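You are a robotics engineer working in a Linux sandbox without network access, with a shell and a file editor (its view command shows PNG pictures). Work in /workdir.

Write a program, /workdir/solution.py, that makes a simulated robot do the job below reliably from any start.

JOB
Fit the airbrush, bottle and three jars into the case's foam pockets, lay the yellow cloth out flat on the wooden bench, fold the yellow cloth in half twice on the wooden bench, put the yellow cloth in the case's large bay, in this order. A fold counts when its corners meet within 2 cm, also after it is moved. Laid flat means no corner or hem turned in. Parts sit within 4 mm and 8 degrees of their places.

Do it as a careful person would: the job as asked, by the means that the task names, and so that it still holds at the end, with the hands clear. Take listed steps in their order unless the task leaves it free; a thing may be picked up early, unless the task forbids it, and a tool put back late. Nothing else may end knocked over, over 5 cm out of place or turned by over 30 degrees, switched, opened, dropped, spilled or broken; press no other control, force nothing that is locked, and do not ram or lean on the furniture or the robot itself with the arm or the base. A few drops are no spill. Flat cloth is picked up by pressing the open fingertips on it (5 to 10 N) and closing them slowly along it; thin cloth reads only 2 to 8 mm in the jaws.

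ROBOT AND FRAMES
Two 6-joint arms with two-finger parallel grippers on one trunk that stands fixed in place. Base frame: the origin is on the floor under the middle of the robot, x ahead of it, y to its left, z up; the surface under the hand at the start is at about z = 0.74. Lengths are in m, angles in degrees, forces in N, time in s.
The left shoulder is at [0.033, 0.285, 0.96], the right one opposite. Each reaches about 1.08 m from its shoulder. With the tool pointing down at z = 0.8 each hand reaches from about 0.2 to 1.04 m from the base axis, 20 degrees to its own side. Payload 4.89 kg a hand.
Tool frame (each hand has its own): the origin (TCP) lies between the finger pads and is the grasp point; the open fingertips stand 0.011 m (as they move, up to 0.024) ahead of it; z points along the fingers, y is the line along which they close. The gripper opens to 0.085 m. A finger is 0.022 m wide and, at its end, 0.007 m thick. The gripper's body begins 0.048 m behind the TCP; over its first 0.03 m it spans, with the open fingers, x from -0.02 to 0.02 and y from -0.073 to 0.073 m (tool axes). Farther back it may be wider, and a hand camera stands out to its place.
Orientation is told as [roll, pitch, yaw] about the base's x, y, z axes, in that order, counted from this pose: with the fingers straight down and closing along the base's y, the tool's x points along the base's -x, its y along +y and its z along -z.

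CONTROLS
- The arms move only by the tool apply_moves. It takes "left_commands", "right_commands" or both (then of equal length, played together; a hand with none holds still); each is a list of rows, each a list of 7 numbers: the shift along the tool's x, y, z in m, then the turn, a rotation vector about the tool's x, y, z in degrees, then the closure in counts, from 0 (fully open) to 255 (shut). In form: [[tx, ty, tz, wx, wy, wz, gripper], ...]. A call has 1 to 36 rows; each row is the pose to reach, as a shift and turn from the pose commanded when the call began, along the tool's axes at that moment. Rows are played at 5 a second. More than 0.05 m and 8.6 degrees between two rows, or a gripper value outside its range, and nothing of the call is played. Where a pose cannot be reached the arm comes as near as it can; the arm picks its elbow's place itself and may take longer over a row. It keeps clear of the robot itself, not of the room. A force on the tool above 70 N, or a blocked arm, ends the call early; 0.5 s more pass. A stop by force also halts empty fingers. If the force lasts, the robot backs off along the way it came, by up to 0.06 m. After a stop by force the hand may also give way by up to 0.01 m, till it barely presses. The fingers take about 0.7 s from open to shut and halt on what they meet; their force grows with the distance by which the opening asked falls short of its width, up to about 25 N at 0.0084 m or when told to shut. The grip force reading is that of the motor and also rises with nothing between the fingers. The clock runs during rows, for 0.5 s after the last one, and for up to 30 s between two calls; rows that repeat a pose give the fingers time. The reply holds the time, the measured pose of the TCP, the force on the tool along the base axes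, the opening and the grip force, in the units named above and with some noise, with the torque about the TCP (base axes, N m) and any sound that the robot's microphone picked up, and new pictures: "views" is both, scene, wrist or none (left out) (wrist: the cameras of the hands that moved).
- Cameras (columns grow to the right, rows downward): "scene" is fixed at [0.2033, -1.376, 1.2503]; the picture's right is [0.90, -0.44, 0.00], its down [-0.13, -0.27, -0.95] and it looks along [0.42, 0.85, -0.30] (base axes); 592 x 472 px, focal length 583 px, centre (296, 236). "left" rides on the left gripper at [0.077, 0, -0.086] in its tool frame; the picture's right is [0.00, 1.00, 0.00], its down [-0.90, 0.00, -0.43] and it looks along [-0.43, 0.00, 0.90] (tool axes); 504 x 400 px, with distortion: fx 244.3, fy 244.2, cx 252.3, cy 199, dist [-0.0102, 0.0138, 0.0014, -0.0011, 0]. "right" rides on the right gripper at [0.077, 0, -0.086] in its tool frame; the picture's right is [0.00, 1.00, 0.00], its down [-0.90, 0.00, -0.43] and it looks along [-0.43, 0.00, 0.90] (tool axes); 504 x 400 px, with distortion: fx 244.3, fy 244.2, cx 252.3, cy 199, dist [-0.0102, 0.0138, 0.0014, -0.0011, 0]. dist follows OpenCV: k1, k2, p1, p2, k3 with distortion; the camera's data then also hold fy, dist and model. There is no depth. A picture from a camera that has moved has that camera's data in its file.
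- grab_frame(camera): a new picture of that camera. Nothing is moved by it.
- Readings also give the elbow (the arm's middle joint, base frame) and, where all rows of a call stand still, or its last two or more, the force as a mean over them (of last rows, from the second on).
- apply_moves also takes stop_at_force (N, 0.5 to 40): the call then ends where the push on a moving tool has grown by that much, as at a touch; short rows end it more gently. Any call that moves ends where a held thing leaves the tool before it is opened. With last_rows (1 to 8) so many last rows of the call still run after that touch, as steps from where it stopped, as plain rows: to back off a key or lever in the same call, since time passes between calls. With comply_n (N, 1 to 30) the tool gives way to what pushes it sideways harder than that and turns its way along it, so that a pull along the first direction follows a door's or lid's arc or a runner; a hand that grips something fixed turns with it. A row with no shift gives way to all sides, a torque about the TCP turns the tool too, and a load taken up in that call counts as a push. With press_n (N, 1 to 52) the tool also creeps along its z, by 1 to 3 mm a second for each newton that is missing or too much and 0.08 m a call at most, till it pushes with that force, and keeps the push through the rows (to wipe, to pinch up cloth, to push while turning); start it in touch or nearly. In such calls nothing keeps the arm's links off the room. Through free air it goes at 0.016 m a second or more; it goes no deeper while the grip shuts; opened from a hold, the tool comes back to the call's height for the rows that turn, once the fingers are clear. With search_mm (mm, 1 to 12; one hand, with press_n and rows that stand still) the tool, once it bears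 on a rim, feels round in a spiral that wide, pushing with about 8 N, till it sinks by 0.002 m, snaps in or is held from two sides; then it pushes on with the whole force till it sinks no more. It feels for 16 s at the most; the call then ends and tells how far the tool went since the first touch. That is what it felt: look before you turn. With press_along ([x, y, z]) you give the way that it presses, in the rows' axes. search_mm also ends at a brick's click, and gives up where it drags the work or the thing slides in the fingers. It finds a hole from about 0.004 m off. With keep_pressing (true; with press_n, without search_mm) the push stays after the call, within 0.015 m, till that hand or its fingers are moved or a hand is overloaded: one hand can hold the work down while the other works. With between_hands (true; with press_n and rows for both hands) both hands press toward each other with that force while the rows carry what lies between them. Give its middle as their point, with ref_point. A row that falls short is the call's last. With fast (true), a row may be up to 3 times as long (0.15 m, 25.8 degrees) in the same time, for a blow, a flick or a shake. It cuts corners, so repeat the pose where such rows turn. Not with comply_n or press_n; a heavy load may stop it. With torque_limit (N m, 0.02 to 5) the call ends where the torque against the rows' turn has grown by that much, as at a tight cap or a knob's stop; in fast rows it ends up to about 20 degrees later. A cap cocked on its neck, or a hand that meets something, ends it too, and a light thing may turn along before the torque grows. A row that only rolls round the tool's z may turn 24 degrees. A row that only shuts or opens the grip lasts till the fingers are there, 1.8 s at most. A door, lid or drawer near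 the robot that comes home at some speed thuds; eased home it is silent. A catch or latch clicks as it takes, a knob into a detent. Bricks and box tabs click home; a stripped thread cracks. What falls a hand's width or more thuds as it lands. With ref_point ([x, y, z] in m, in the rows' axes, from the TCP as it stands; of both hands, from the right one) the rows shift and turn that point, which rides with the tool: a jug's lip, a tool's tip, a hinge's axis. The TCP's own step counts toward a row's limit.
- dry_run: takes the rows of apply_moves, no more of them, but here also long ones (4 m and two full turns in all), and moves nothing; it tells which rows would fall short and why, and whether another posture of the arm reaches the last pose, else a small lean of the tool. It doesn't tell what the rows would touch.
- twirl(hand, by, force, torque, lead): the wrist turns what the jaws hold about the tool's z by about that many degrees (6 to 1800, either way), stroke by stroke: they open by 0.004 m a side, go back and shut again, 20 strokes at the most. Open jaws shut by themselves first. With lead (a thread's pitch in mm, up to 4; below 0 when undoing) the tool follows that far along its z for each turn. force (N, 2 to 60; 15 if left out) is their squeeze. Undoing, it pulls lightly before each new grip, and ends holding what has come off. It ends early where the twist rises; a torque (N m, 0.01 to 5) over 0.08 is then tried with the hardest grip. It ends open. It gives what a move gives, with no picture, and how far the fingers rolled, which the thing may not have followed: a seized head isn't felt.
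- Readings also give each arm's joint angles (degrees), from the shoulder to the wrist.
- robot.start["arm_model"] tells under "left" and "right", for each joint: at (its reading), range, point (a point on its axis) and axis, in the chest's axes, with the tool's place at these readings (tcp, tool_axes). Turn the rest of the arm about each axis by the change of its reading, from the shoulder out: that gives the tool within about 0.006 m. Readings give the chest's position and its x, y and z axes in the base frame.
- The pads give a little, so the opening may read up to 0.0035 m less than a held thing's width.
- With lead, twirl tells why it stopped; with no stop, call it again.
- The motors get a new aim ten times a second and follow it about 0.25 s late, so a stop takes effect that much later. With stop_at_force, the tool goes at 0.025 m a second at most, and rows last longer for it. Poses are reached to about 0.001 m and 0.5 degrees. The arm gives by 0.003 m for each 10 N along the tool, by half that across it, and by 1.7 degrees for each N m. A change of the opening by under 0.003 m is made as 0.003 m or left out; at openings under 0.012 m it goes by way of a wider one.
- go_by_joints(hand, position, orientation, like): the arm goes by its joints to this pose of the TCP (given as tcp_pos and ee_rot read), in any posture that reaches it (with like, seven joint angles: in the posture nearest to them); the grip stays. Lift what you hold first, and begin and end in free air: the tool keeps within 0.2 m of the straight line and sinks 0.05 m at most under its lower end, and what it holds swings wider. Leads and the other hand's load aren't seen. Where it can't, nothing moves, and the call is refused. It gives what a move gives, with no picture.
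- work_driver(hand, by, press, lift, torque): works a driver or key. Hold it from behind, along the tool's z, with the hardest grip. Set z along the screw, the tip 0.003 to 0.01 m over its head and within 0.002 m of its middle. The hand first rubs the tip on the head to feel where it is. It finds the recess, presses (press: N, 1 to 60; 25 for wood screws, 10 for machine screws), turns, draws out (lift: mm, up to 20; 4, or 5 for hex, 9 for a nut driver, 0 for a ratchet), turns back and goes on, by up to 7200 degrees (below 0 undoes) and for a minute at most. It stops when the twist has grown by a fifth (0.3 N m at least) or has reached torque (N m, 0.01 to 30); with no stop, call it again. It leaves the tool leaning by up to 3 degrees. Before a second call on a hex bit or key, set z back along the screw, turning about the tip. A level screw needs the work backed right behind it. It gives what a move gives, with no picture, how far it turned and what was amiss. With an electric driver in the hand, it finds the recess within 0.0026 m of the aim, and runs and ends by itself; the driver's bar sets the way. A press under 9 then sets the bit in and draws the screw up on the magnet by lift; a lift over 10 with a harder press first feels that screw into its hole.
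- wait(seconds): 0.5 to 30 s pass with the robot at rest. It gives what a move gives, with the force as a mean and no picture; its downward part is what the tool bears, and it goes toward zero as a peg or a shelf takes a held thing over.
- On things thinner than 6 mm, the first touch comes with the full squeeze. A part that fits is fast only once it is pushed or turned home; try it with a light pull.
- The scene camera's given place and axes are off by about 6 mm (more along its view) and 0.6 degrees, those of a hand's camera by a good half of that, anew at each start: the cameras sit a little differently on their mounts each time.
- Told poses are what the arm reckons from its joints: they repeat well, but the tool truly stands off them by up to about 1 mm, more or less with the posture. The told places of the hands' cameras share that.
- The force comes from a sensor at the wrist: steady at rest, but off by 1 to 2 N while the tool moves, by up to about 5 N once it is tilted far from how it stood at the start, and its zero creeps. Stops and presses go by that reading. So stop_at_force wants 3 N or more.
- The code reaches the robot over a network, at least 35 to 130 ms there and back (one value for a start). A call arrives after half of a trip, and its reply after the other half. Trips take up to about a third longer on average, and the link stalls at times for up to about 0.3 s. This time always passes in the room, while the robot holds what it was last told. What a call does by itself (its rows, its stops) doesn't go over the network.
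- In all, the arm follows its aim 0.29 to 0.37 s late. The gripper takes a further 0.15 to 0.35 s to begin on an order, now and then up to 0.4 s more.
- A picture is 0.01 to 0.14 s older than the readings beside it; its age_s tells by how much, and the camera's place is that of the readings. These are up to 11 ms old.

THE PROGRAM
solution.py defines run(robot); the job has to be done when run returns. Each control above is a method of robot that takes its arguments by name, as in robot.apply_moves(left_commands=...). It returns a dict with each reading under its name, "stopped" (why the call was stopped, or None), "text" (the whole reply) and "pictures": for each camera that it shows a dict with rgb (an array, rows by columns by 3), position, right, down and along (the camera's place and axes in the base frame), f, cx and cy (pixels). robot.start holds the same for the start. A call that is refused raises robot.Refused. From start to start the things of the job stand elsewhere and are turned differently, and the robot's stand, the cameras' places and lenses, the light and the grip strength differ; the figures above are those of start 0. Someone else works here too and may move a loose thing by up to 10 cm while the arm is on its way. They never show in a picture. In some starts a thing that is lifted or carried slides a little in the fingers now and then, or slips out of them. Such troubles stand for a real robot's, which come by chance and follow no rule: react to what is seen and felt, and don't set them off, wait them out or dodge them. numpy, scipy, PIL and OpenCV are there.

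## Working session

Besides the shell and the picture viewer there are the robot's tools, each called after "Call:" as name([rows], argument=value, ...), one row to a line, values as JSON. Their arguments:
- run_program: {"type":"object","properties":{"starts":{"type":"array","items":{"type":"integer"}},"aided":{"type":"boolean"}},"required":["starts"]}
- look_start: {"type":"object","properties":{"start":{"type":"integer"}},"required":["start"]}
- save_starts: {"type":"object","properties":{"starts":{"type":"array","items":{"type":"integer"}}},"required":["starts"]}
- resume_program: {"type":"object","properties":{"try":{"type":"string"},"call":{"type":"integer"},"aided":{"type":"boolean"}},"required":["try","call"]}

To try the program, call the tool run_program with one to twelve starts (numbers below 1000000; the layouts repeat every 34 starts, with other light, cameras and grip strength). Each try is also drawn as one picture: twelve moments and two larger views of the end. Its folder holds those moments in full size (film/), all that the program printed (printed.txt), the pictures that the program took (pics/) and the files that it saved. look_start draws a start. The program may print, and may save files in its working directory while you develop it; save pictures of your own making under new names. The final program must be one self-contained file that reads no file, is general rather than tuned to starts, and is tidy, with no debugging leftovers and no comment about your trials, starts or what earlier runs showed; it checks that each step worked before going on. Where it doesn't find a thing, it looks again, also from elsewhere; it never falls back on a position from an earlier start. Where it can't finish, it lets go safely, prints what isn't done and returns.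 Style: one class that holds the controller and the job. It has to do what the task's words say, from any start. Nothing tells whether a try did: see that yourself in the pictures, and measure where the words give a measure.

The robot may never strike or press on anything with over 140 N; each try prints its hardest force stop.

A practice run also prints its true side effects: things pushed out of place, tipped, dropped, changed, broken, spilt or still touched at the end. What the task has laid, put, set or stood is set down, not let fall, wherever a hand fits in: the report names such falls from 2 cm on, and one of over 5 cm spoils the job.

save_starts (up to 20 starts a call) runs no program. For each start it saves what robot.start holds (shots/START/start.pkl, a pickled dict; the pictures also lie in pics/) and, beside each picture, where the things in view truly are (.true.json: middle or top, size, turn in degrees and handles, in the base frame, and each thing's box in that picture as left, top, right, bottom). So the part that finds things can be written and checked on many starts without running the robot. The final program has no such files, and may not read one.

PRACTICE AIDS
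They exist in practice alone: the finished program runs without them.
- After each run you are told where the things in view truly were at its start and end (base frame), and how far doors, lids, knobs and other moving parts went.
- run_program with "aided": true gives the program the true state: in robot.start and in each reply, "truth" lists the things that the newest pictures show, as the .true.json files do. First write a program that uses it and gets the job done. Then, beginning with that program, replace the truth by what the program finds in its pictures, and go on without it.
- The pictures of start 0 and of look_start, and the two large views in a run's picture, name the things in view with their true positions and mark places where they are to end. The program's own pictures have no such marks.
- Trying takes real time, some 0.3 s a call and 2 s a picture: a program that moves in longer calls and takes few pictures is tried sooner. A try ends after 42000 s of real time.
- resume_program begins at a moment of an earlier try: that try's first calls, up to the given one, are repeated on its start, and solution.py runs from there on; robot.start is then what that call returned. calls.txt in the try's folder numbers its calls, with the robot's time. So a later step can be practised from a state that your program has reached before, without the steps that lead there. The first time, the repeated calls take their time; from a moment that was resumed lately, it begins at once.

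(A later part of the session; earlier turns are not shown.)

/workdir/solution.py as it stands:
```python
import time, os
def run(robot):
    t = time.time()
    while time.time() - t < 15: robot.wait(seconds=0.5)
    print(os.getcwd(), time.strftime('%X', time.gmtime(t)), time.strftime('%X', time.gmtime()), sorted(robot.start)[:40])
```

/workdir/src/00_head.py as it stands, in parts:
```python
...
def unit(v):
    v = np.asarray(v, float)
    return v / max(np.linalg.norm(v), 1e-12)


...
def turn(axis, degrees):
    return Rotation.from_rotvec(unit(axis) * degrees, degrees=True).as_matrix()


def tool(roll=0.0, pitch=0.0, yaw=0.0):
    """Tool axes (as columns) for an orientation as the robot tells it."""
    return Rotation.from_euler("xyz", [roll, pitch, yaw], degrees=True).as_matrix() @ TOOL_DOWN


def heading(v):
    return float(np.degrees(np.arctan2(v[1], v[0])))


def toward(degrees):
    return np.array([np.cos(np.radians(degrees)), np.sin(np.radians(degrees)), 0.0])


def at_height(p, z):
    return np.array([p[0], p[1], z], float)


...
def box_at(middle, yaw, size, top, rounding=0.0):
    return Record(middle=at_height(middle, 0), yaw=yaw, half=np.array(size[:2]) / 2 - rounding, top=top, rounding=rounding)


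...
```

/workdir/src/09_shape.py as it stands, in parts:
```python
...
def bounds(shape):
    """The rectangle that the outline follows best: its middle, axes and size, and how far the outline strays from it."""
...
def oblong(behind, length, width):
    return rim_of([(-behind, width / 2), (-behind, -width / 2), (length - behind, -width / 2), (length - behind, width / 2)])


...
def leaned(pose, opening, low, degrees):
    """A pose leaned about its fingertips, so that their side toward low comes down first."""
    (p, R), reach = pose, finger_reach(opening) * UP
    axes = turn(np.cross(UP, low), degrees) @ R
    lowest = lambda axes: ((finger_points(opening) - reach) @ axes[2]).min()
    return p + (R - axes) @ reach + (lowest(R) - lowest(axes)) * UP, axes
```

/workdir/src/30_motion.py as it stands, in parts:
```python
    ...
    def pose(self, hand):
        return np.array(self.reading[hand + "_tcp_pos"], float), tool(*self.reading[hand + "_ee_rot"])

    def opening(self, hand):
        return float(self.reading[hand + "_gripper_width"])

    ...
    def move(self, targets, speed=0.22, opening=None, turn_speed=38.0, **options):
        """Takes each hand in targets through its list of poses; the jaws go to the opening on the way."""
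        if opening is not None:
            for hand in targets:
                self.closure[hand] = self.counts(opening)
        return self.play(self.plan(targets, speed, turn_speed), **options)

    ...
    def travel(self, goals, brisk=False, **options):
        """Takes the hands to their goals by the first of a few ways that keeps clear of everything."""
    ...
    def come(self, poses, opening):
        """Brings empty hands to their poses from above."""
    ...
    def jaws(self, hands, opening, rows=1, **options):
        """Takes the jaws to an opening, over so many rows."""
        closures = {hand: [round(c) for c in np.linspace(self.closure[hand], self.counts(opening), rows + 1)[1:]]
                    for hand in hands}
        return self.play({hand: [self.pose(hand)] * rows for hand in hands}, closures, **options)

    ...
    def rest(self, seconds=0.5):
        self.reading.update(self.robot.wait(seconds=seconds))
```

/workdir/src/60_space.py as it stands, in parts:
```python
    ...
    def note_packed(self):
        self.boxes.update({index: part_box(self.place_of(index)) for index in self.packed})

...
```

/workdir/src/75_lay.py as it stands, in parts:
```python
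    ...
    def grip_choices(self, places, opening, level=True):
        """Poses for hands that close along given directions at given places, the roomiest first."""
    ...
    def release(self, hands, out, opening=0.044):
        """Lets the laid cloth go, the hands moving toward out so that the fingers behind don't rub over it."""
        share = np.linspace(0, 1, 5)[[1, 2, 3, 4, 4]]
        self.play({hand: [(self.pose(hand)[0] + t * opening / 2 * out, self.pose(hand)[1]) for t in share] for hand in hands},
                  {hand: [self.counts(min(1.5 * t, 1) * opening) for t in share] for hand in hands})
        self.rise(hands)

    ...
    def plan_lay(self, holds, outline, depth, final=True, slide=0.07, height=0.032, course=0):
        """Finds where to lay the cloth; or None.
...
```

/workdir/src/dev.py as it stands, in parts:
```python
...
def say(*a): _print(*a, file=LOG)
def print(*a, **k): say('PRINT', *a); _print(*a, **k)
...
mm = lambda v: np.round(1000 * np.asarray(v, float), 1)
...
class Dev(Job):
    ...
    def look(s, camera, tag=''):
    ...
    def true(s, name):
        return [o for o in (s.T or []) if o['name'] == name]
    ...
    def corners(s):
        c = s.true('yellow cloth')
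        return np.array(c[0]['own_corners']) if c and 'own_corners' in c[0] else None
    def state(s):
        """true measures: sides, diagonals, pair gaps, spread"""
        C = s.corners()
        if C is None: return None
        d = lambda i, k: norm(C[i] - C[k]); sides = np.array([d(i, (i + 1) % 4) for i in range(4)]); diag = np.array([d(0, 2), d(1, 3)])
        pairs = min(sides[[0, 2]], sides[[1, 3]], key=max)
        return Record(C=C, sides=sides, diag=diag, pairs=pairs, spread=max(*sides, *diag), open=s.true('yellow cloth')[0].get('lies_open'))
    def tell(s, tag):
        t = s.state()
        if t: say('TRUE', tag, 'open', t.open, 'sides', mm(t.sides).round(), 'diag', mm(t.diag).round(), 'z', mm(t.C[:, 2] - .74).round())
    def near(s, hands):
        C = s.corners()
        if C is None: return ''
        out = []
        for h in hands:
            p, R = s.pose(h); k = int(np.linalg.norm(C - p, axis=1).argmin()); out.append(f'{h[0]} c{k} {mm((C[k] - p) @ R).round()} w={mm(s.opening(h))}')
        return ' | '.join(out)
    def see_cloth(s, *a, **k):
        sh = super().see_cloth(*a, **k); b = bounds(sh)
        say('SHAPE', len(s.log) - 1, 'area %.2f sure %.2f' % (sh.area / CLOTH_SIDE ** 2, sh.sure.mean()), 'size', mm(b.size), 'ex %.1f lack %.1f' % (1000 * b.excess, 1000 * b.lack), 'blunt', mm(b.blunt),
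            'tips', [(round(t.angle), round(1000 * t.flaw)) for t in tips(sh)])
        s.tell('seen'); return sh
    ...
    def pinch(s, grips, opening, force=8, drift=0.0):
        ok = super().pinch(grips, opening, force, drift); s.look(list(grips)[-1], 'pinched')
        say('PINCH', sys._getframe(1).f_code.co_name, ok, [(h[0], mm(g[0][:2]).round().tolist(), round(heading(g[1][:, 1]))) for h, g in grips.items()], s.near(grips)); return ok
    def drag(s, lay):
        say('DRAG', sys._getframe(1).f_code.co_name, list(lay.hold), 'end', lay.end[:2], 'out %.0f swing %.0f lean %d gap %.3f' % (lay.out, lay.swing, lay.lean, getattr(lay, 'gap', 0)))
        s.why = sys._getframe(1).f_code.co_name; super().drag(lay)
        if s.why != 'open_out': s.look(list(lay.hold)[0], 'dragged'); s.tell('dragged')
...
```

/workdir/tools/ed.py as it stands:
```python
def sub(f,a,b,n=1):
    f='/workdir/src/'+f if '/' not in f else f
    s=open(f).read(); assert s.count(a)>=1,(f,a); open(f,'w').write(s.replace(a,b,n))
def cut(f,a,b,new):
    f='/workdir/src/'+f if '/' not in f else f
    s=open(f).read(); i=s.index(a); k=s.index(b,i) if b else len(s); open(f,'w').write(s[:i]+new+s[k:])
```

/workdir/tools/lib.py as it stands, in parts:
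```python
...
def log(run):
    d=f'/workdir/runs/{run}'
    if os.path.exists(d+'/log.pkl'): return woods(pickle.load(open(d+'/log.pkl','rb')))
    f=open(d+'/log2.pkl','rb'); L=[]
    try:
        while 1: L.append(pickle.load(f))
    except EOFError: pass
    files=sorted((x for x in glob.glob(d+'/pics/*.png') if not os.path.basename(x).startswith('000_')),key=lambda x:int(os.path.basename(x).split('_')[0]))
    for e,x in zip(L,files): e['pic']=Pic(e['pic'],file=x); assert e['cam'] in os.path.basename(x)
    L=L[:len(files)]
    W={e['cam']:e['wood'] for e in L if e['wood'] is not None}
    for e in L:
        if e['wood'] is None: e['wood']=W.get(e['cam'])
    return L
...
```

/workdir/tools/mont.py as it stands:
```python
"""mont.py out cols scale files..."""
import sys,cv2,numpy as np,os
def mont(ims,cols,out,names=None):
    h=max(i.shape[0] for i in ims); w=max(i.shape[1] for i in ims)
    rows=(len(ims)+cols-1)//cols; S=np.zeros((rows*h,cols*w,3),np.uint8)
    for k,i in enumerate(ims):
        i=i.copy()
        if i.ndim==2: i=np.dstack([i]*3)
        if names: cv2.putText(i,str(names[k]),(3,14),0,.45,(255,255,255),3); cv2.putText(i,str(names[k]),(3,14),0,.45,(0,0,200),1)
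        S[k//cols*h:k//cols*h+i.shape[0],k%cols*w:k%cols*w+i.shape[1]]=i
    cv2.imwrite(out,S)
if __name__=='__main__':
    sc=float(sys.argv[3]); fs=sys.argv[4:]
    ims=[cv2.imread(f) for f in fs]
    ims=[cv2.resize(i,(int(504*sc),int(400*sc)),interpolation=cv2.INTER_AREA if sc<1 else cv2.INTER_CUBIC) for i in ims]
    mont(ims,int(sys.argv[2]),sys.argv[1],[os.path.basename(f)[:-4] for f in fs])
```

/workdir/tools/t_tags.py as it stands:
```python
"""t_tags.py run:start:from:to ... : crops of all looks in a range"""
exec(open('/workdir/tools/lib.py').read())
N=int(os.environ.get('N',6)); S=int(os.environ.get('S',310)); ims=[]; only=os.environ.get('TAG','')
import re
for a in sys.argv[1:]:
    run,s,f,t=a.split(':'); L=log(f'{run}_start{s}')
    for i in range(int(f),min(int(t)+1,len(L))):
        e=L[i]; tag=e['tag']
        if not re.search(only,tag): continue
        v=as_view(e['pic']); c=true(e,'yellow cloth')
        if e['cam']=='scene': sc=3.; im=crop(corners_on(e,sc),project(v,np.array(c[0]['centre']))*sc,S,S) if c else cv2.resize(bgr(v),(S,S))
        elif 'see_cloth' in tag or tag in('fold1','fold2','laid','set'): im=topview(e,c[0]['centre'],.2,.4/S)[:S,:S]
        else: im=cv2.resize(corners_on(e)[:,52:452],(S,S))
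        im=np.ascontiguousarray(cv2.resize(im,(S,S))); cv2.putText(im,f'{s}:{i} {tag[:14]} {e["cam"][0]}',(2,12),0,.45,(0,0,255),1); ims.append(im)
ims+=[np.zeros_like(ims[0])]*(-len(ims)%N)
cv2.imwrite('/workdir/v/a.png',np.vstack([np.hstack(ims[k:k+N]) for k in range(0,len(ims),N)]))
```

```bash
cd /workdir; cat src/08_things.py | sed -n 1,109p; grep -n "def ground" -A12 src/*.py; grep -n "def finger_points" -A10 src/*.py;  grep -n "def gripper_bodies" -A16 src/*.py; cat tools/build.py
```

```text
def from_above(views, mark, z, grid):
    """The mean, over the views, of what mark gives for each pixel, on a level grid; NaN where none of them sees it."""
    points = grid + z * UP
    total, weights = 0.0, 0.0
    for view in views:
        pixels, line = project(view, points), points - view.origin
        weight = (sample(view.seen, pixels) > 0.99) * (line @ view.axes[:, 2] > 0.02) * (line[..., 2] ** 2 / (line ** 2).sum(axis=-1)) ** 3
        total, weights = total + weight * sample(mark(view), pixels), weights + weight
    return np.where(weights > 0.01, total / np.maximum(weights, 1e-6), np.nan)


def best_match(maps, stencils, yaws, grid):
    """Where and how turned stencils, functions of level points, fit maps on a grid best; also the fit, up to 1."""
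    offsets = np.stack(np.mgrid[-60:61, -60:61], axis=-1) * MAP_STEP
    best = (-np.inf,)
    for yaw in yaws:
        kernels = [stencil(*(offsets @ turn(UP, yaw)[:2, :2]).T).T.astype(np.float32) for stencil in stencils]
        score = sum(cv2.filter2D(np.nan_to_num(m).astype(np.float32), -1, k, borderType=cv2.BORDER_CONSTANT) for m, k in zip(maps, kernels))
        fit = score.max() / sum(np.maximum(k, 0).sum() for k in kernels)
        if fit > best[0]:
            best = (fit, grid[np.unravel_index(score.argmax(), score.shape)], yaw)
    return best


def within(x, y, size, margin=0.0):
    return (np.abs(x) < size[0] / 2 + margin) & (np.abs(y) < size[1] / 2 + margin)


def framed(size):
    """A stencil that is 1 on a rectangle and -1 on a frame round it."""
    return lambda x, y: 2.0 * within(x, y, size) - within(x, y, size, 0.02)


def find_bench(views, top):
    grid = np.stack(np.mgrid[0:1.5:MAP_STEP, -0.9:1.0:MAP_STEP, 0:1], axis=-1)[:, :, 0]
    wood = np.nan_to_num(from_above(views, lambda view: tinted(view, "wood") - 0.3, top, grid))
    score = cv2.blur(wood, tuple(int(side / MAP_STEP) for side in BENCH_SIZE[::-1]), borderType=cv2.BORDER_CONSTANT)
    middle, half = grid[np.unravel_index(score.argmax(), score.shape)], np.array(BENCH_SIZE) / 2
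    bench = Record(near=middle[0] - half[0], far=middle[0] + half[0], right=middle[1] - half[1], left=middle[1] + half[1])
    bench.grid = np.stack(np.mgrid[bench.near:bench.far:MAP_STEP, bench.right:bench.left:MAP_STEP, 0:1], axis=-1)[:, :, 0]
    return bench


def find_board(views, top, grid):
    grey = from_above(views, lambda view: tinted(view, "grey") * (view.light > 0.42) - 0.5 * tinted(view, "wood"), top + 0.008, grid)
    fit, middle, yaw = best_match([grey], [framed(BOARD_SIZE)], range(0, 180, 3), grid)
    return box_at(middle, yaw, BOARD_SIZE, top + BOARD_SIZE[2]) if fit > 0.35 else None


def find_heap(views, mark, top, height, grid):
    """A box round the largest patch of one colour."""
    found = patches(closed(np.nan_to_num(from_above(views, mark, top + 0.02, grid)) > 0.4, 2), 150)
    if not found:
        return None
    middle, size, yaw = cv2.minAreaRect((1000 * grid[found[0]][:, :2]).astype(np.float32))
    return box_at(np.array(middle) / 1000, yaw, np.array(size) / 1000, top + height, 0.0004 * min(size))


def spot_case(views, top, grid):
    """The case's place and turn to a centimetre and a few degrees, or None."""
    dull = lambda view: np.maximum(tinted(view, "case"), tinted(view, "grey")) * (view.light < 0.68)
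    maps = [from_above(views, lambda view: np.maximum(dull(view), tinted(view, "orange")) - 0.5 * tinted(view, "wood"), top + 0.024, grid),
            from_above(views, lambda view: tinted(view, "case") - tinted(view, "grey") - tinted(view, "orange"), top + 0.02, grid)]
    halves = lambda x, y: 0.5 * within(x, y, CASE_SIZE) * np.sign(y - BAY_MIDDLE[1] + BAY_SIZE[1] / 2)
    fit, middle, yaw = best_match(maps, [framed(CASE_SIZE), halves], range(0, 360, 4), grid)
    return np.array([middle[0], middle[1], yaw]) if fit > 0.3 else None


def case_boxes(frame):
    """The case's floor, foam and walls."""
    wide, long, high = CASE_SIZE
    split = BAY_MIDDLE[1] - BAY_SIZE[1] / 2
    pieces = [(0, 0, wide, long, BAY_MIDDLE[2]), (0, (split - long / 2) / 2, wide, split + long / 2, FOAM_TOP)]
    pieces += [(0, y, wide, 0.004, high) for y in (0.002 - long / 2, split - 0.002, long / 2 - 0.002)]
    pieces += [(x, 0, 0.004, long, high) for x in (0.002 - wide / 2, wide / 2 - 0.002)]
    p, R = frame
    return [box_at(p + R @ [x, y, 0], heading(R[:, 0]), size, p[2] + top) for x, y, *size, top in pieces]


def case_outline(eye):
    """The edges, seen from the eye, where the case meets the bench and the foam meets the pockets' floors."""
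    corners = np.array([(-1, -1), (1, -1), (1, 1), (-1, 1)]) * CASE_SIZE[:2] / 2
    circles = [[(x, y) + radius * toward(-a)[:2] / 0.994 for a in range(0, 360, 15)] for x, y, radius in ROUND_POCKETS]
    points, ways = [], []
    for loop, step, low, high in [(corners, 0.008, 0, CASE_SIZE[2])] + [(p, 0.004, POCKET_FLOOR, FOAM_TOP) for p in circles + [AIRBRUSH_POCKET]]:
        loop = np.c_[loop, np.zeros(len(loop))]
        p, w = along_lines(np.stack([loop, np.roll(loop, -1, axis=0)], axis=1), step)
        p[:, 2] = np.where(((eye - p) * np.cross(w, UP)).sum(axis=1) > 0, low, high)
        points.append(p)
        ways.append(w)
    return np.vstack(points), np.vstack(ways)


def fit_case(views, top, guess, reaches):
    """The case's place and turn, to under a millimetre, and the share of its edges in view that were found."""
    frame = lambda x: (np.array([x[0], x[1], top]), turn(UP, x[2]))
    p, R = frame(guess)
    outlines = [case_outline(R.T @ (view.origin - p)) for view in views]
    images = [np.where(view.seen, cv2.GaussianBlur(view.rgb[..., 0] - view.rgb[..., 2].astype(np.float32), (0, 0), 0.6), np.nan) for view in views]

    def model(x):
        p, R = frame(x)
        return [(view, image, p + points @ R.T, ways @ R.T) for view, image, (points, ways) in zip(views, images, outlines)]

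    fit = fit_edges(model, guess, [0.01, 0.01, 4], reaches, faint=4)
    in_view = sum((sample(view.seen, project(view, points)) > 0.99).sum() for view, _, points, _ in model(fit.numbers))
    return fit.numbers, fit.hits.sum() / (in_view + 20)


src/50_pack.py:46:    def ground(self, points, margin=0.0):
src/50_pack.py-47-        """The height of what things rest on at the points."""
src/50_pack.py-48-        under = [box for name, box in self.boxes.items() if name == "board"] + case_boxes(self.case)[:2]
src/50_pack.py-49-        return np.max([np.where(outside(box, points) < margin, box.top, self.top) for box in under], axis=0)
src/50_pack.py-50-
src/50_pack.py:51:    def grounded(self, part, views):
src/50_pack.py-52-        """A part as it was found, put on what it rests on where it is about there; steady if it lies true on that."""
src/50_pack.py-53-        kind, p, R = part.kind, part.p, part.R
src/50_pack.py-54-        flat = kind is AIRBRUSH or lying(part)
src/50_pack.py-55-        feet = p + np.array([[-0.04, 0, 0], [0.02, 0, 0]]) @ R.T if kind is AIRBRUSH else middle_of(part)[None]
src/50_pack.py-56-        ground, tilt = self.ground(feet).max(), degrees_between(R[:, 2], UP)
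src/50_pack.py-57-        over = middle_of(part)[2] - ground - (kind.radius if flat else kind.length / 2)
src/50_pack.py-58-        steady = min(tilt, abs(tilt - 90)) < (20 if kind is AIRBRUSH else 8) and over < 0.005
src/50_pack.py-59-        if steady:
src/50_pack.py-60-            R = turn(UP, heading(R[:, 2])) @ turn([0, 1, 0], 90) if lying(part) else turn(UP, heading(R[:, 0]))
src/50_pack.py-61-            p = middle_of(part) - over * UP - (kind is not AIRBRUSH) * kind.length / 2 * R[:, 2]
src/50_pack.py-62-        return Record(kind=kind, p=p, R=R, score=part.score, views=views, steady=steady and self.ground(feet, -0.004).min() == ground)
src/50_pack.py-63-
src/06_colour.py:58:def finger_points(opening):
src/06_colour.py-59-    """Points spread over the fingers and their links, in tool axes."""
src/06_colour.py-60-    sections = [(0, 0.011, 0.007), (0.012, 0.011, 0.009), (0.025, 0.011, 0.013), (0.036, 0.011, 0.016), (0.046, 0.019, 0.03), (0.06, 0.019, 0.033)]
src/06_colour.py-61-    return np.array([(x, side * (opening / 2 + y), finger_reach(opening) - back) for back, wide, thick in sections
src/06_colour.py-62-                     for x in (-wide, 0, wide) for y in (0, thick / 2, thick) for side in (1, -1)])
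src/06_colour.py-63-
src/06_colour.py-64-
src/06_colour.py-65-def disc(radius):
src/06_colour.py-66-    return cv2.getStructuringElement(cv2.MORPH_ELLIPSE, (2 * radius + 1, 2 * radius + 1))
src/06_colour.py-67-
src/06_colour.py-68-
src/06_colour.py:48:def gripper_bodies(opening):
src/06_colour.py-49-    """The gripper as convex bodies in tool axes, a little larger than it is."""
src/06_colour.py-50-    half, ahead = max(opening, 0) / 2, finger_reach(opening)
src/06_colour.py-51-    block = lambda x, ys, zs: np.array(list(itertools.product((-x, x), ys, zs)))
src/06_colour.py-52-    pad = block(0.0125, (half - 0.0015, half + 0.0145), (ahead - 0.04, ahead + 0.0015))
src/06_colour.py-53-    link = np.vstack([block(0.021, (half + 0.002, half + 0.034), (ahead - 0.05, ahead - 0.042)), block(0.021, (0.004, 0.05), (-0.068,))])
src/06_colour.py-54-    palm = np.vstack([block(0.013, (-0.016, 0.016), (-0.048,)), block(0.03, (-0.03, 0.03), (-0.066,))])
src/06_colour.py-55-    return [palm] + [body * [1, side, 1] for body in (pad, link) for side in (1, -1)]
src/06_colour.py-56-
src/06_colour.py-57-
src/06_colour.py-58-def finger_points(opening):
src/06_colour.py-59-    """Points spread over the fingers and their links, in tool axes."""
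src/06_colour.py-60-    sections = [(0, 0.011, 0.007), (0.012, 0.011, 0.009), (0.025, 0.011, 0.013), (0.036, 0.011, 0.016), (0.046, 0.019, 0.03), (0.06, 0.019, 0.033)]
src/06_colour.py-61-    return np.array([(x, side * (opening / 2 + y), finger_reach(opening) - back) for back, wide, thick in sections
src/06_colour.py-62-                     for x in (-wide, 0, wide) for y in (0, thick / 2, thick) for side in (1, -1)])
src/06_colour.py-63-
src/06_colour.py-64-
"""build.py [experiment]: joins src into solution.py"""
import glob,sys
def source(): return ''.join(open(f).read() for f in sorted(glob.glob('/workdir/src/[0-9]*.py')))
if __name__=='__main__':
    s=source()
    if len(sys.argv)>1: s+=open('/workdir/src/dev.py').read()+open(f'/workdir/exp/{sys.argv[1]}.py').read()
    else: s+='\ndef run(robot):\n    Job(robot).run()\n'
    compile(s,'solution.py','exec'); open('/workdir/solution.py','w').write(s)
```

```bash
cd /workdir
grep -E "^(CASE|PUSH)" runs/014_start46/dev.txt | tail -3 | cut -c1-150; grep -A12 -m1 "^NEAT 1" runs/014_start46/dev.txt | cut -c1-220; python3 - <<'E'
exec(open('/workdir/tools/lib.py').read())
L=log('014_start46')
for i in (86,87,65,66):
  print(i,L[i]['tag'],L[i]['call'])
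  for o in L[i]['truth']: print('  ',{k:v for k,v in o.items() if k in('name','centre','yaw','size','own_corners','top')})
E
grep -n "def note_packed" -A3 src/*.py; grep -n "def place_of" -A6 src/*.py; grep -n "def packed_parts" -A4 src/*.py
```

```text
CASE True [ 0.6853 -0.4355  0.74  ] -160.24495194783933 [ 1.3 -0.5] -0.2
CASE True [ 0.6852 -0.4351  0.74  ] -160.187677202863 [ 1.2 -0.1] -0.2
CASE True [ 0.684  -0.4356  0.74  ] -160.22890518693245 [-0.  -0.6] -0.2
NEAT 1 2 seen True true True 
FOLDVAR 0 probe
   [445 903/3870] l [0.6931, -0.0043, 0.8895] [0.2, 0.4, -89.9] w=0.0499 F=[-0.6, 0.7, 1.4] | r [0.6924, -0.1395, 0.8905] [0.0, 0.1, 90.7] w=0.0492 F=[-0.2, 0.2, 0.2] move hurry lee 0.041 
   [446 905/3875] l [0.6956, -0.0025, 0.7864] [0.0, -0.3, -89.8] w=0.0499 F=[-0.8, 0.0, 1.6] | r [0.6924, -0.1406, 0.7851] [0.0, -0.1, 90.1] w=0.0492 F=[-0.1, 0.2, 0.5] move come lee 0.037 
   [447 907/3887] l [0.695, -0.0035, 0.7666] [0.1, -0.3, -89.8] w=0.0499 F=[-1.2, 0.4, 2.2] | r [0.6926, -0.1405, 0.7674] [0.0, -0.1, 90.1] w=0.0492 F=[-0.7, -0.2, 0.3] move touch_down lee 0.041 
   [448 909/3914] l [0.695, -0.0034, 0.7631] [0.1, -0.4, -89.9] w=0.0504 F=[-1.4, 0.0, 9.2] T=[0.15, 0.05, -0.03] | r [0.6928, -0.1402, 0.7632] [0.0, 0.0, 90.1] w=0.0499 F=[-2.1, -0.6, 9.7] T=[-0.07, 0.07, 0.01] press to
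   [449 918/4072] l [0.6958, -0.0043, 0.7667] [0.0, -0.4, -89.4] w=0.0067 F=[0.3, -1.5, 8.6] T=[-0.07, -0.18, 0.01] | r [0.6933, -0.1399, 0.7668] [-0.2, -0.1, 90.4] w=0.006 F=[-0.7, 0.8, 10.0] T=[0.04, -0.02, 0.0] rub pi
   [450 920/4097] l [0.6941, -0.0036, 0.7873] [0.2, 0.1, -89.5] w=0.0031 F=[-0.4, -0.2, 1.2] | r [0.6928, -0.1406, 0.787] [-0.1, -0.1, 90.4] w=0.0024 F=[-0.4, 0.1, -0.1] move shift lee 0.042 
  look 88 right pinched call 452
PINCH fold True [('l', [695.0, -3.0], 0), ('r', [693.0, -140.0], -180)] l c1 [-139.  143.   47.] w=3.1 | r c1 [   2. -146.   46.] w=2.4
   [453 923/4124] l [0.6946, -0.0038, 0.769] [0.2, 0.1, -89.5] w=0.0031 F=[-0.7, -0.5, 2.1] | r [0.6928, -0.1405, 0.7691] [-0.1, -0.1, 90.4] w=0.0024 F=[-0.5, 0.2, 0.6] move land lee 0.041 
  look 89 left landed call 455
   [456 926/4155] l [0.6943, -0.0038, 0.7676] [0.3, 0.1, -89.5] w=0.0031 F=[-1.2, 0.9, 5.2] T=[-0.11, -0.11, 0.0] | r [0.6928, -0.1404, 0.7667] [-0.1, 0.0, 90.4] w=0.0024 F=[-0.7, 0.1, 4.6] T=[-0.04, -0.03, 0.0] press un
86 dragged 439
   {'name': 'airbrush case', 'centre': [0.684, -0.435, 0.755], 'size': [0.24, 0.344, 0.03], 'yaw': -160.0}
   {'name': 'airbrush', 'centre': [0.645, -0.312, 0.759], 'size': [0.15, 0.064, 0.016], 'yaw': -160.0}
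   {'name': 'mixing jar', 'centre': [0.638, -0.381, 0.775], 'size': [0.032, 0.032, 0.046], 'yaw': 38.0}
   {'name': 'mixing jar', 'centre': [0.692, -0.362, 0.775], 'size': [0.032, 0.032, 0.046], 'yaw': -8.0}
   {'name': 'mixing jar', 'centre': [0.744, -0.344, 0.775], 'size': [0.032, 0.032, 0.046], 'yaw': -164.0}
   {'name': 'cleaner bottle', 'centre': [0.581, -0.399, 0.794], 'size': [0.039, 0.039, 0.084], 'yaw': 69.0}
   {'name': 'yellow cloth', 'centre': [0.687, -0.083, 0.743], 'own_corners': [[0.522, -0.164, 0.749], [0.857, -0.162, 0.743], [0.856, -0.158, 0.741], [0.519, -0.158, 0.741]]}
   {'name': "case's large bay", 'top': [0.706, -0.497, 0.744], 'size': [0.232, 0.204], 'yaw': -160.0}
   {'name': 'airbrush board', 'centre': [0.603, 0.325, 0.744], 'size': [0.2, 0.24, 0.008], 'yaw': -79.0}
   {'name': 'teal club t-shirt', 'centre': [0.947, 0.382, 0.784], 'own_corners': [[0.853, 0.374, 0.743], [0.958, 0.401, 0.742], [0.866, 0.254, 0.752], [0.878, 0.442, 0.741]]}
87 see_cloth see_cloth 444
   {'name': 'airbrush case', 'centre': [0.684, -0.435, 0.755], 'size': [0.24, 0.344, 0.03], 'yaw': -160.0}
   {'name': 'airbrush', 'centre': [0.645, -0.312, 0.759], 'size': [0.15, 0.064, 0.016], 'yaw': -160.0}
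   {'name': 'mixing jar', 'centre': [0.638, -0.381, 0.775], 'size': [0.032, 0.032, 0.046], 'yaw': 38.0}
   {'name': 'mixing jar', 'centre': [0.692, -0.362, 0.775], 'size': [0.032, 0.032, 0.046], 'yaw': -8.0}
   {'name': 'mixing jar', 'centre': [0.744, -0.344, 0.775], 'size': [0.032, 0.032, 0.046], 'yaw': -164.0}
   {'name': 'cleaner bottle', 'centre': [0.581, -0.399, 0.794], 'size': [0.039, 0.039, 0.084], 'yaw': 69.0}
   {'name': 'yellow cloth', 'centre': [0.687, -0.078, 0.742], 'own_corners': [[0.521, -0.159, 0.749], [0.857, -0.159, 0.743], [0.856, -0.155, 0.741], [0.519, -0.154, 0.741]]}
   {'name': 'wooden bench', 'top': [0.845, -0.005, 0.74], 'size': [1.19, 0.79], 'yaw': -90.0}
   {'name': "case's large bay", 'top': [0.706, -0.497, 0.744], 'size': [0.232, 0.204], 'yaw': -160.0}
   {'name': 'airbrush board', 'centre': [0.603, 0.325, 0.744], 'size': [0.2, 0.24, 0.008], 'yaw': -79.0}
65 close_up check_pockets 326
   {'name': 'airbrush case', 'centre': [0.684, -0.435, 0.755], 'size': [0.24, 0.344, 0.03], 'yaw': -160.0}
   {'name': 'airbrush', 'centre': [0.645, -0.312, 0.759], 'size': [0.15, 0.064, 0.016], 'yaw': -160.0}
   {'name': 'mixing jar', 'centre': [0.638, -0.381, 0.775], 'size': [0.032, 0.032, 0.046], 'yaw': 38.0}
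   {'name': 'mixing jar', 'centre': [0.692, -0.362, 0.775], 'size': [0.032, 0.032, 0.046], 'yaw': -8.0}
   {'name': 'mixing jar', 'centre': [0.744, -0.344, 0.775], 'size': [0.032, 0.032, 0.046], 'yaw': -164.0}
   {'name': 'cleaner bottle', 'centre': [0.581, -0.399, 0.794], 'size': [0.039, 0.039, 0.084], 'yaw': 69.0}
   {'name': 'yellow cloth', 'centre': [0.691, 0.009, 0.765], 'own_corners': [[0.661, -0.017, 0.744], [0.746, -0.104, 0.741], [0.694, 0.101, 0.775], [0.652, 0.119, 0.741]]}
   {'name': 'wooden bench', 'top': [0.845, -0.005, 0.74], 'size': [1.19, 0.79], 'yaw': -90.0}
   {'name': "case's large bay", 'top': [0.706, -0.497, 0.744], 'size': [0.232, 0.204], 'yaw': -160.0}
   {'name': 'airbrush board', 'centre': [0.603, 0.325, 0.744], 'size': [0.2, 0.24, 0.008], 'yaw': -79.0}
   {'name': 'hut roof', 'centre': [0.768, -0.745, 0.772], 'size': [0.11, 0.078, 0.048], 'yaw': -90.0}
   {'name': 'end wall', 'centre': [0.84, -0.745, 0.776], 'size': [0.062, 0.005, 0.056], 'yaw': -90.0}
66 close_up check_pockets 329
   {'name': 'airbrush case', 'centre': [0.684, -0.435, 0.755], 'size': [0.24, 0.344, 0.03], 'yaw': -160.0}
   {'name': 'airbrush', 'centre': [0.645, -0.312, 0.759], 'size': [0.15, 0.064, 0.016], 'yaw': -160.0}
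   {'name': 'mixing jar', 'centre': [0.638, -0.381, 0.775], 'size': [0.032, 0.032, 0.046], 'yaw': 38.0}
   {'name': 'mixing jar', 'centre': [0.692, -0.362, 0.775], 'size': [0.032, 0.032, 0.046], 'yaw': -8.0}
   {'name': 'mixing jar', 'centre': [0.744, -0.344, 0.775], 'size': [0.032, 0.032, 0.046], 'yaw': -164.0}
   {'name': 'cleaner bottle', 'centre': [0.581, -0.399, 0.794], 'size': [0.039, 0.039, 0.084], 'yaw': 69.0}
   {'name': 'yellow cloth', 'centre': [0.691, 0.009, 0.765], 'own_corners': [[0.661, -0.017, 0.744], [0.746, -0.104, 0.741], [0.694, 0.101, 0.775], [0.652, 0.119, 0.741]]}
   {'name': 'wooden bench', 'top': [0.845, -0.005, 0.74], 'size': [1.19, 0.79], 'yaw': -90.0}
   {'name': "case's large bay", 'top': [0.706, -0.497, 0.744], 'size': [0.232, 0.204], 'yaw': -160.0}
   {'name': 'airbrush board', 'centre': [0.603, 0.325, 0.744], 'size': [0.2, 0.24, 0.008], 'yaw': -79.0}
   {'name': 'hut roof', 'centre': [0.768, -0.745, 0.772], 'size': [0.11, 0.078, 0.048], 'yaw': -90.0}
   {'name': 'end wall', 'centre': [0.84, -0.745, 0.776], 'size': [0.062, 0.005, 0.056], 'yaw': -90.0}
src/60_space.py:22:    def note_packed(self):
src/60_space.py-23-        self.boxes.update({index: part_box(self.place_of(index)) for index in self.packed})
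src/60_space.py-24-
src/60_space.py-25-    def push(self, name, away):
src/50_pack.py:3:    def place_of(self, index):
src/50_pack.py-4-        """A part as it would sit in one of the pockets."""
src/50_pack.py-5-        kind, place = PLACES[index]
src/50_pack.py-6-        p, R = placed(self.case, (place, np.eye(3)))
src/50_pack.py-7-        return Record(kind=kind, p=p, R=R)
src/50_pack.py-8-
src/50_pack.py-9-    def packed_parts(self):
src/50_pack.py:9:    def packed_parts(self):
src/50_pack.py-10-        return [self.place_of(index) for index in self.packed]
src/50_pack.py-11-
src/50_pack.py-12-    def stands_empty(self, index, views):
src/50_pack.py-13-        """Whether a pocket's orange floor shows."""
```

```bash
cd /workdir; cat > exp/r0.py <<'E'
def restore(j, run='014_start46'):
    f = open(f'/workdir/runs/{run}/log2.pkl', 'rb'); L = []
    try:
        while 1: L.append(pickle.load(f))
    except EOFError: pass
    for e in L:
        if e['wood'] is not None: j.wood[e['cam']] = e['wood']; j.mount[e['cam']] = e['mount']
    j.bench = Record(near=.45, far=1.24, right=-.6, left=.59)
    j.case = np.array([.684, -.4355, .74]), turn(UP, -160.2)
    j.boxes = {'case': box_at(j.case[0], -160.2, CASE_SIZE, .74 + CASE_SIZE[2]), 'board': box_at((.603, .325), -79, BOARD_SIZE, .748),
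               'shirt': box_at((.947, .382), 0, (.25, .28), .81, .08)}
    j.packed = set(range(5)); j.note_packed()
    j.cloth_at = at_height(j.true('yellow cloth')[0]['centre'], .74); j.why = 'fold'
def peek(j, point, course, hand='right', far=.2, pitch=-28, high=.13):
    R = tool(0, pitch, course); p = at_height(point, .74 + high) - far * toward(course) - R @ CAMERA_PLACE
    j.travel({hand: (p, R)}, brisk=True, opening=FULL_OPENING)
def rel(j, tag, hand):
    C = j.corners(); p, R = j.pose(hand); say('REL', tag, 'w', mm(j.opening(hand)), mm((C - p) @ R).round().tolist(), 'spread %.0f' % (1000 * j.state().spread))
def result(j, tag):
    sh = j.see_cloth(.3, 1); C = j.corners(); b = bounds(sh)
    print(tag, 'spread %.0f' % (1000 * j.state().spread), mm(C - [*C.mean(0)[:2], .74]).round().astype(int).tolist(), 'size', mm(b.size).round()); return sh
def strip(j):
    C = j.corners(); a = unit((C[1] + C[2] - C[0] - C[3]) * [1, 1, 0]); b = np.cross(UP, a); b *= np.sign(b @ (j.cloth_at - C.mean(0)))
    return at_height(C.mean(0), 0) + .165 * b, a, b
def finish2(j, hand, a, depth, height=.034):
    grips = {hand: j.pose(hand)}
    lay = j.plan_lay([(grips, heading(a)), (grips, heading(-a))], oblong(depth, .165, .165), depth, slide=.06, height=height)
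    j.go(hand, at_height(j.pose(hand)[0], .74 + depth + FINGER_REACH + .03), speed=.14)
    fold(j, lay); j.release([hand], toward(lay.out)); return toward(lay.out)
def fold(j, lay): j.drag(lay)
def experiment(j):
    q = open('/workdir/exp/queue.txt').read().strip().split('\n'); open('/workdir/exp/queue.txt', 'w').write('\n'.join(q[1:]))
    j.limit = 1500; restore(j); print(q[0]); j.tell('start'); eval(q[0], globals(), dict(j=j)); print('real', round(time.time() - j.t0))
E
cat > exp/r1.py <<'E'
exec(open('/workdir/exp/r0.py').read())
def centre(j, d=.082, opening=.08, force=4, rows=10, least=.0036, hand='left'):
    S, a, b = strip(j); g = j.grip_choices({hand: (S - d * b, a)}, opening)[0]; j.pinch_rows = rows
    j.pinch(g, opening, force); j.look('scene', 'pinched'); print('w', mm(j.opening(hand)))
    if j.opening(hand) < least: return
    out = finish2(j, hand, a, .165 - opening / 2); result(j, 'fold2')
E
python3 tools/build.py r1; echo "centre(j)" > exp/queue.txt
```

```text
(no output)
```

Call:
resume_program(try="014_start46", call=444, aided=true)

```text
start 46: the program ran to its end; ended at 936 s after 22 calls; force stops 0; side effects: none; picture: runs/017_start46/film.png
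truly, at the start (base frame, m): airbrush case middle [0.681, -0.431, 0.755], turned -158.0 degrees; airbrush middle [0.538, 0.312, 0.755], turned -79.0 degrees; mixing jar middle [0.636, 0.482, 0.756], turned -173.0 degrees; mixing jar middle [0.573, 0.471, 0.756], turned -171.0 degrees; mixing jar middle [0.735, 0.217, 0.763], turned 26.0 degrees; cleaner bottle middle [0.702, 0.351, 0.79], turned -102.0 degrees; yellow cloth middle [0.691, 0.009, 0.765], its own corners [[0.661, -0.017, 0.744], [0.746, -0.104, 0.741], [0.694, 0.101, 0.775], [0.652, 0.119, 0.741]], 21% lying open; wooden bench top [0.845, -0.005, 0.74], turned -90.0 degrees; case's large bay top [0.705, -0.492, 0.744], turned -158.0 degrees; airbrush board middle [0.603, 0.325, 0.744], turned -79.0 degrees
truly, at the end (base frame, m): airbrush case middle [0.684, -0.435, 0.755], turned -160.0 degrees; airbrush middle [0.645, -0.312, 0.759], turned -160.0 degrees; mixing jar middle [0.638, -0.381, 0.775], turned 38.0 degrees; mixing jar middle [0.692, -0.362, 0.775], turned -8.0 degrees; mixing jar middle [0.744, -0.344, 0.775], turned -164.0 degrees; cleaner bottle middle [0.581, -0.399, 0.794], turned 69.0 degrees; yellow cloth middle [0.655, -0.009, 0.756], its own corners [[0.692, -0.051, 0.742], [0.712, -0.071, 0.762], [0.82, -0.001, 0.741], [0.57, -0.021, 0.741]], 25% lying open; wooden bench top [0.845, -0.005, 0.74], turned -90.0 degrees; case's large bay top [0.706, -0.497, 0.744], turned -160.0 degrees; airbrush board middle [0.603, 0.325, 0.744], turned -79.0 degrees
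centre(j)
w 10.1
fold2 spread 251 [[-6, -15, 2], [14, -35, 22], [122, 35, 1], [-128, 15, 1]] size [116. 241.]
real 251
```

```bash
cd /workdir; ls runs | tail -2; cat runs/017_start46/dev.txt | cut -c1-200
```

```text
016_start20
017_start46
PRINT centre(j)
TRUE start open 0.52 sides [336.   5. 337.  10.] diag [335. 338.] z [9. 3. 1. 1.]
   [1 902/8] l [0.6863, -0.0744, 0.8893] [0.2, 0.4, -90.2] w=0.0799 F=[-0.7, 0.3, 1.0] | r [0.4015, -0.5603, 1.0202] [0.0, 0.3, 20.2] w=0.0852 F=[-0.3, 0.2, 0.3] move hurry lee 0.044 
   [2 905/13] l [0.6889, -0.0739, 0.778] [0.1, -0.3, -90.2] w=0.0799 F=[-0.6, -0.3, 1.5] move come lee 0.070 
   [3 907/20] l [0.6885, -0.0736, 0.7592] [-0.2, 0.0, -90.2] w=0.0799 F=[-0.3, -0.1, 1.4] move touch_down lee 0.051 
   [4 909/28] l [0.6886, -0.0735, 0.7562] [-0.2, 0.0, -90.2] w=0.0799 F=[-0.2, -0.7, 2.3] T=[0.08, -0.06, -0.01] press touch_down lee 0.051 
   [5 914/74] l [0.6888, -0.0735, 0.767] [-0.2, 0.0, -90.2] w=0.0103 F=[0.2, -0.1, 4.1] T=[-0.06, -0.08, -0.03] rub pinch lee 0.048 
   [6 915/91] l [0.6889, -0.0741, 0.7908] [-0.3, 0.0, -90.2] w=0.0101 F=[-0.6, -0.6, 0.8] move shift lee 0.063 
  look 0 left pinched call 8
PINCH centre True [('l', [688.0, -74.0], 0)] l c2 [-79. 138.  49.] w=10.1
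  look 1 scene pinched call 10
PRINT w 10.1
   [11 921/142] l [0.6881, -0.0736, 0.9186] [-0.3, 0.0, -90.2] w=0.0101 F=[-1.1, 0.3, 0.5] move go lee 0.095 
DRAG fold ['left'] end [0.575 0.   ] out -180 swing 0 lean 0 gap 0.084
   [12 923/157] l [0.76, 0.0002, 0.9189] [-0.3, 0.0, -90.2] w=0.0101 F=[-0.5, -0.7, 1.4] move carry_to lee 0.210 
  look 2 scene hanging call 14
TRUE hanging open 0.24 sides [ 33. 111. 270. 128.] diag [143. 160.] z [ 6. 11.  1.  4.]
   [15 928/200] l [0.5756, -0.0007, 0.7737] [-0.2, 0.0, -89.7] w=0.0101 F=[0.7, -0.1, 2.4] move drag lee 0.066 
  look 3 left dragged call 17
TRUE dragged open 0.23 sides [ 33. 134. 248. 125.] diag [135. 147.] z [ 2. 22.  1.  1.]
   [18 931/232] l [0.5536, -0.0007, 0.7739] [-0.2, 0.0, -89.8] w=0.0444 F=[-0.4, -0.4, 1.3] release finish2 lee 0.066 
   [19 933/242] l [0.5532, -0.0005, 0.8897] [-0.2, 0.0, -89.8] w=0.0444 F=[-0.9, -0.1, 0.7] move rise lee 0.080 
   [20 935/247] l [0.6365, 0.0101, 1.0403] [-0.2, -0.1, -89.8] w=0.0847 F=[-0.9, -0.6, 1.1] | r [0.3999, -0.5601, 1.0204] [0.2, -0.1, 20.1] w=0.0852 F=[-0.5, 0.1, 0.2] move hurry lee 0.183 
  look 4 left see_cloth see_cloth call 22
SHAPE 4 area 0.24 sure 1.00 size [116.5 241.2] ex 17.5 lack 37.5 blunt [16.3  2.2 53.8  2.7] tips [(84, 5), (68, 17), (126, 5)]
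TRUE seen open 0.25 sides [ 35. 130. 251. 126.] diag [137. 152.] z [ 2. 22.  1.  1.]
PRINT fold2 spread 251 [[-6, -15, 2], [14, -35, 22], [122, 35, 1], [-128, 15, 1]] size [116. 241.]
PRINT real 251
TIME 251 {'apply_moves': 197, 'wait': 41, 'grab_frame': 11} cpu 5 pictures 5
MEM 173
```

```bash
cd /workdir; rm -f v/a.png; N=5 S=370 python3 tools/t_tags.py 017:46:0:9
```

```text
Traceback (most recent call last):
  File "/workdir/tools/t_tags.py", line 6, in <module>
    run,s,f,t=a.split(':'); L=log(f'{run}_start{s}')
                              ~~~^^^^^^^^^^^^^^^^^^^
  File "<string>", line 18, in log
AssertionError
```

View /workdir/v/a.png

```text
The path /workdir/v/a.png does not exist. Please provide a valid path.
```

```bash
cd /workdir; ls runs/017_start46/pics | head -20; ls runs/017_start46; cat exp/queue.txt
```

```text
494_right.json
494_right.png
503_left.json
503_left.png
505_scene.json
505_scene.png
509_scene.json
509_scene.png
512_left.json
512_left.png
517_left.json
517_left.png
calls.txt
dev.txt
film
film.png
log2.pkl
pics
printed.txt
solution.py
```

```bash
cd /workdir; python3 - <<'E'
exec(open('/workdir/tools/ed.py').read())
s=open('tools/lib.py').read()
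s=s.replace("    for e,x in zip(L,files): e['pic']=Pic","    if not glob.glob(d+'/pics/000_*'): files=files[len(files)-len(L):]\n    for e,x in zip(L,files): e['pic']=Pic")
open('tools/lib.py','w').write(s)
E
rm -f v/a.png; N=5 S=370 python3 tools/t_tags.py 017:46:0:9
```

```text
(no output)
```

View /workdir/v/a.png

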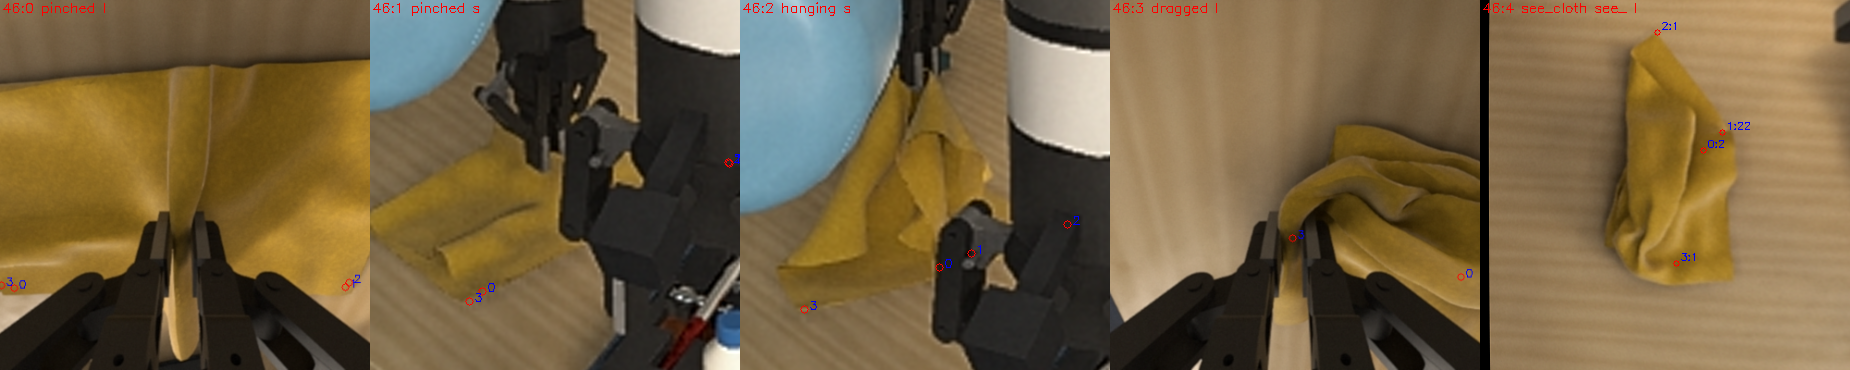

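```bash
cd /workdir; cat > exp/r1.py <<'E'
exec(open('/workdir/exp/r0.py').read())
def both(j, tag):
    for h in HANDS: j.look(h, tag)
    j.look('scene', tag)
def classic(j, d=.036, gap=.008, lean=2, force=6, end=-1, rows=8, arc=.6):
    S, a, b = strip(j); a = a * np.sign(a[0]) * -end; opening = d + gap; j.pinch_rows = rows
    E = S - .167 * a + (d - opening / 2) * a
    g = j.grip_choices({'left': (E - .014 * b, a), 'right': (E - .15 * b, a)}, opening)[0]
    g = {h: leaned(p, opening, -a, lean) for h, p in g.items()}
    j.pinch(g, opening, force, opening / 2 * a); j.look('left', 'pinched'); j.look('scene', 'pinched'); print('w', [mm(j.opening(h)) for h in HANDS]); rel(j, 'pinched', 'right')
    C = j.corners(); near = C[np.argsort(C @ a)[:2]]
    if near[:, 2].min() < .755: print('missed', mm(near[:, 2] - .74)); return
    r = .167 - d; P = {h: j.pose(h) for h in HANDS}
    way = lambda h, t: (at_height(P[h][0] + (r - r * np.cos(t)) * a - .004 * a * t / np.pi, .74 + FINGER_REACH + .009 + arc * r * np.sin(t)), P[h][1])
    j.move({h: [way(h, t) for t in np.radians([30, 60, 90, 120, 150, 180])] for h in HANDS}, speed=.1); both(j, 'dragged'); j.tell('dragged')
    j.release(HANDS, a, .06); j.cloth_at = S + .08 * (a - b); result(j, 'fold2')
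def ridge(j, inset=.006, up=.05, pull=.03, at=.145, high=.022, wide=.07, opening=.045):
    S, a, b = strip(j); j.pinch_rows = 8
    g = j.grip_choices({'left': (S - inset * b, a), 'right': (S - at * b, a)}, opening)[0]
    j.pinch({'left': g['left']}, opening, 6); print('w', mm(j.opening('left')))
    j.go('left', at_height(g['left'][0] + pull * b, .74 + FINGER_REACH + up), speed=.06); j.holding = 'left'
    R = g['right'][1]; p = at_height(g['right'][0] + pull * b, .74 + FINGER_REACH + high)
    j.come({'right': (p + .07 * UP, R)}, wide); both(j, 'ridge'); j.tell('ridge')
    j.go('right', p, speed=.06); j.look('right', 'astride'); j.jaws(['right'], 0, rows=5); j.rest(); j.look('right', 'closed'); print('w', [mm(j.opening(h)) for h in HANDS])
    j.holding = None; depth = .165 - opening / 2
E
cat > exp/queue.txt <<'E'
classic(j)
E
python3 tools/build.py r1
```

```text
(no output)
```

Call:
resume_program(try="014_start46", call=444, aided=true)

```text
start 46: the program ran to its end; ended at 934 s after 24 calls; force stops 0; side effects: none; picture: runs/018_start46/film.png
truly, at the start (base frame, m): airbrush case middle [0.681, -0.431, 0.755], turned -158.0 degrees; airbrush middle [0.538, 0.312, 0.755], turned -79.0 degrees; mixing jar middle [0.636, 0.482, 0.756], turned -173.0 degrees; mixing jar middle [0.573, 0.471, 0.756], turned -171.0 degrees; mixing jar middle [0.735, 0.217, 0.763], turned 26.0 degrees; cleaner bottle middle [0.702, 0.351, 0.79], turned -102.0 degrees; yellow cloth middle [0.691, 0.009, 0.765], its own corners [[0.661, -0.017, 0.744], [0.746, -0.104, 0.741], [0.694, 0.101, 0.775], [0.652, 0.119, 0.741]], 21% lying open; wooden bench top [0.845, -0.005, 0.74], turned -90.0 degrees; case's large bay top [0.705, -0.492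, 0.744], turned -158.0 degrees; airbrush board middle [0.603, 0.325, 0.744], turned -79.0 degrees
truly, at the end (base frame, m): airbrush case middle [0.684, -0.435, 0.755], turned -160.0 degrees; airbrush middle [0.645, -0.312, 0.759], turned -160.0 degrees; mixing jar middle [0.638, -0.381, 0.775], turned 38.0 degrees; mixing jar middle [0.692, -0.362, 0.775], turned -8.0 degrees; mixing jar middle [0.744, -0.344, 0.775], turned -164.0 degrees; cleaner bottle middle [0.581, -0.399, 0.794], turned 69.0 degrees; yellow cloth middle [0.775, -0.078, 0.744], its own corners [[0.851, -0.16, 0.758], [0.855, -0.159, 0.743], [0.854, -0.156, 0.741], [0.846, -0.149, 0.76]], 27% lying open; wooden bench top [0.845, -0.005, 0.74], turned -90.0 degrees; case's large bay top [0.706, -0.497, 0.744], turned -160.0 degrees; airbrush board middle [0.603, 0.325, 0.744], turned -79.0 degrees
classic(j)
w [np.float64(7.7), np.float64(6.5)]
fold2 spread 22 [[0, -4, 18], [4, -3, 3], [2, 0, 1], [-6, 7, 20]] size [170. 168.]
real 287
```

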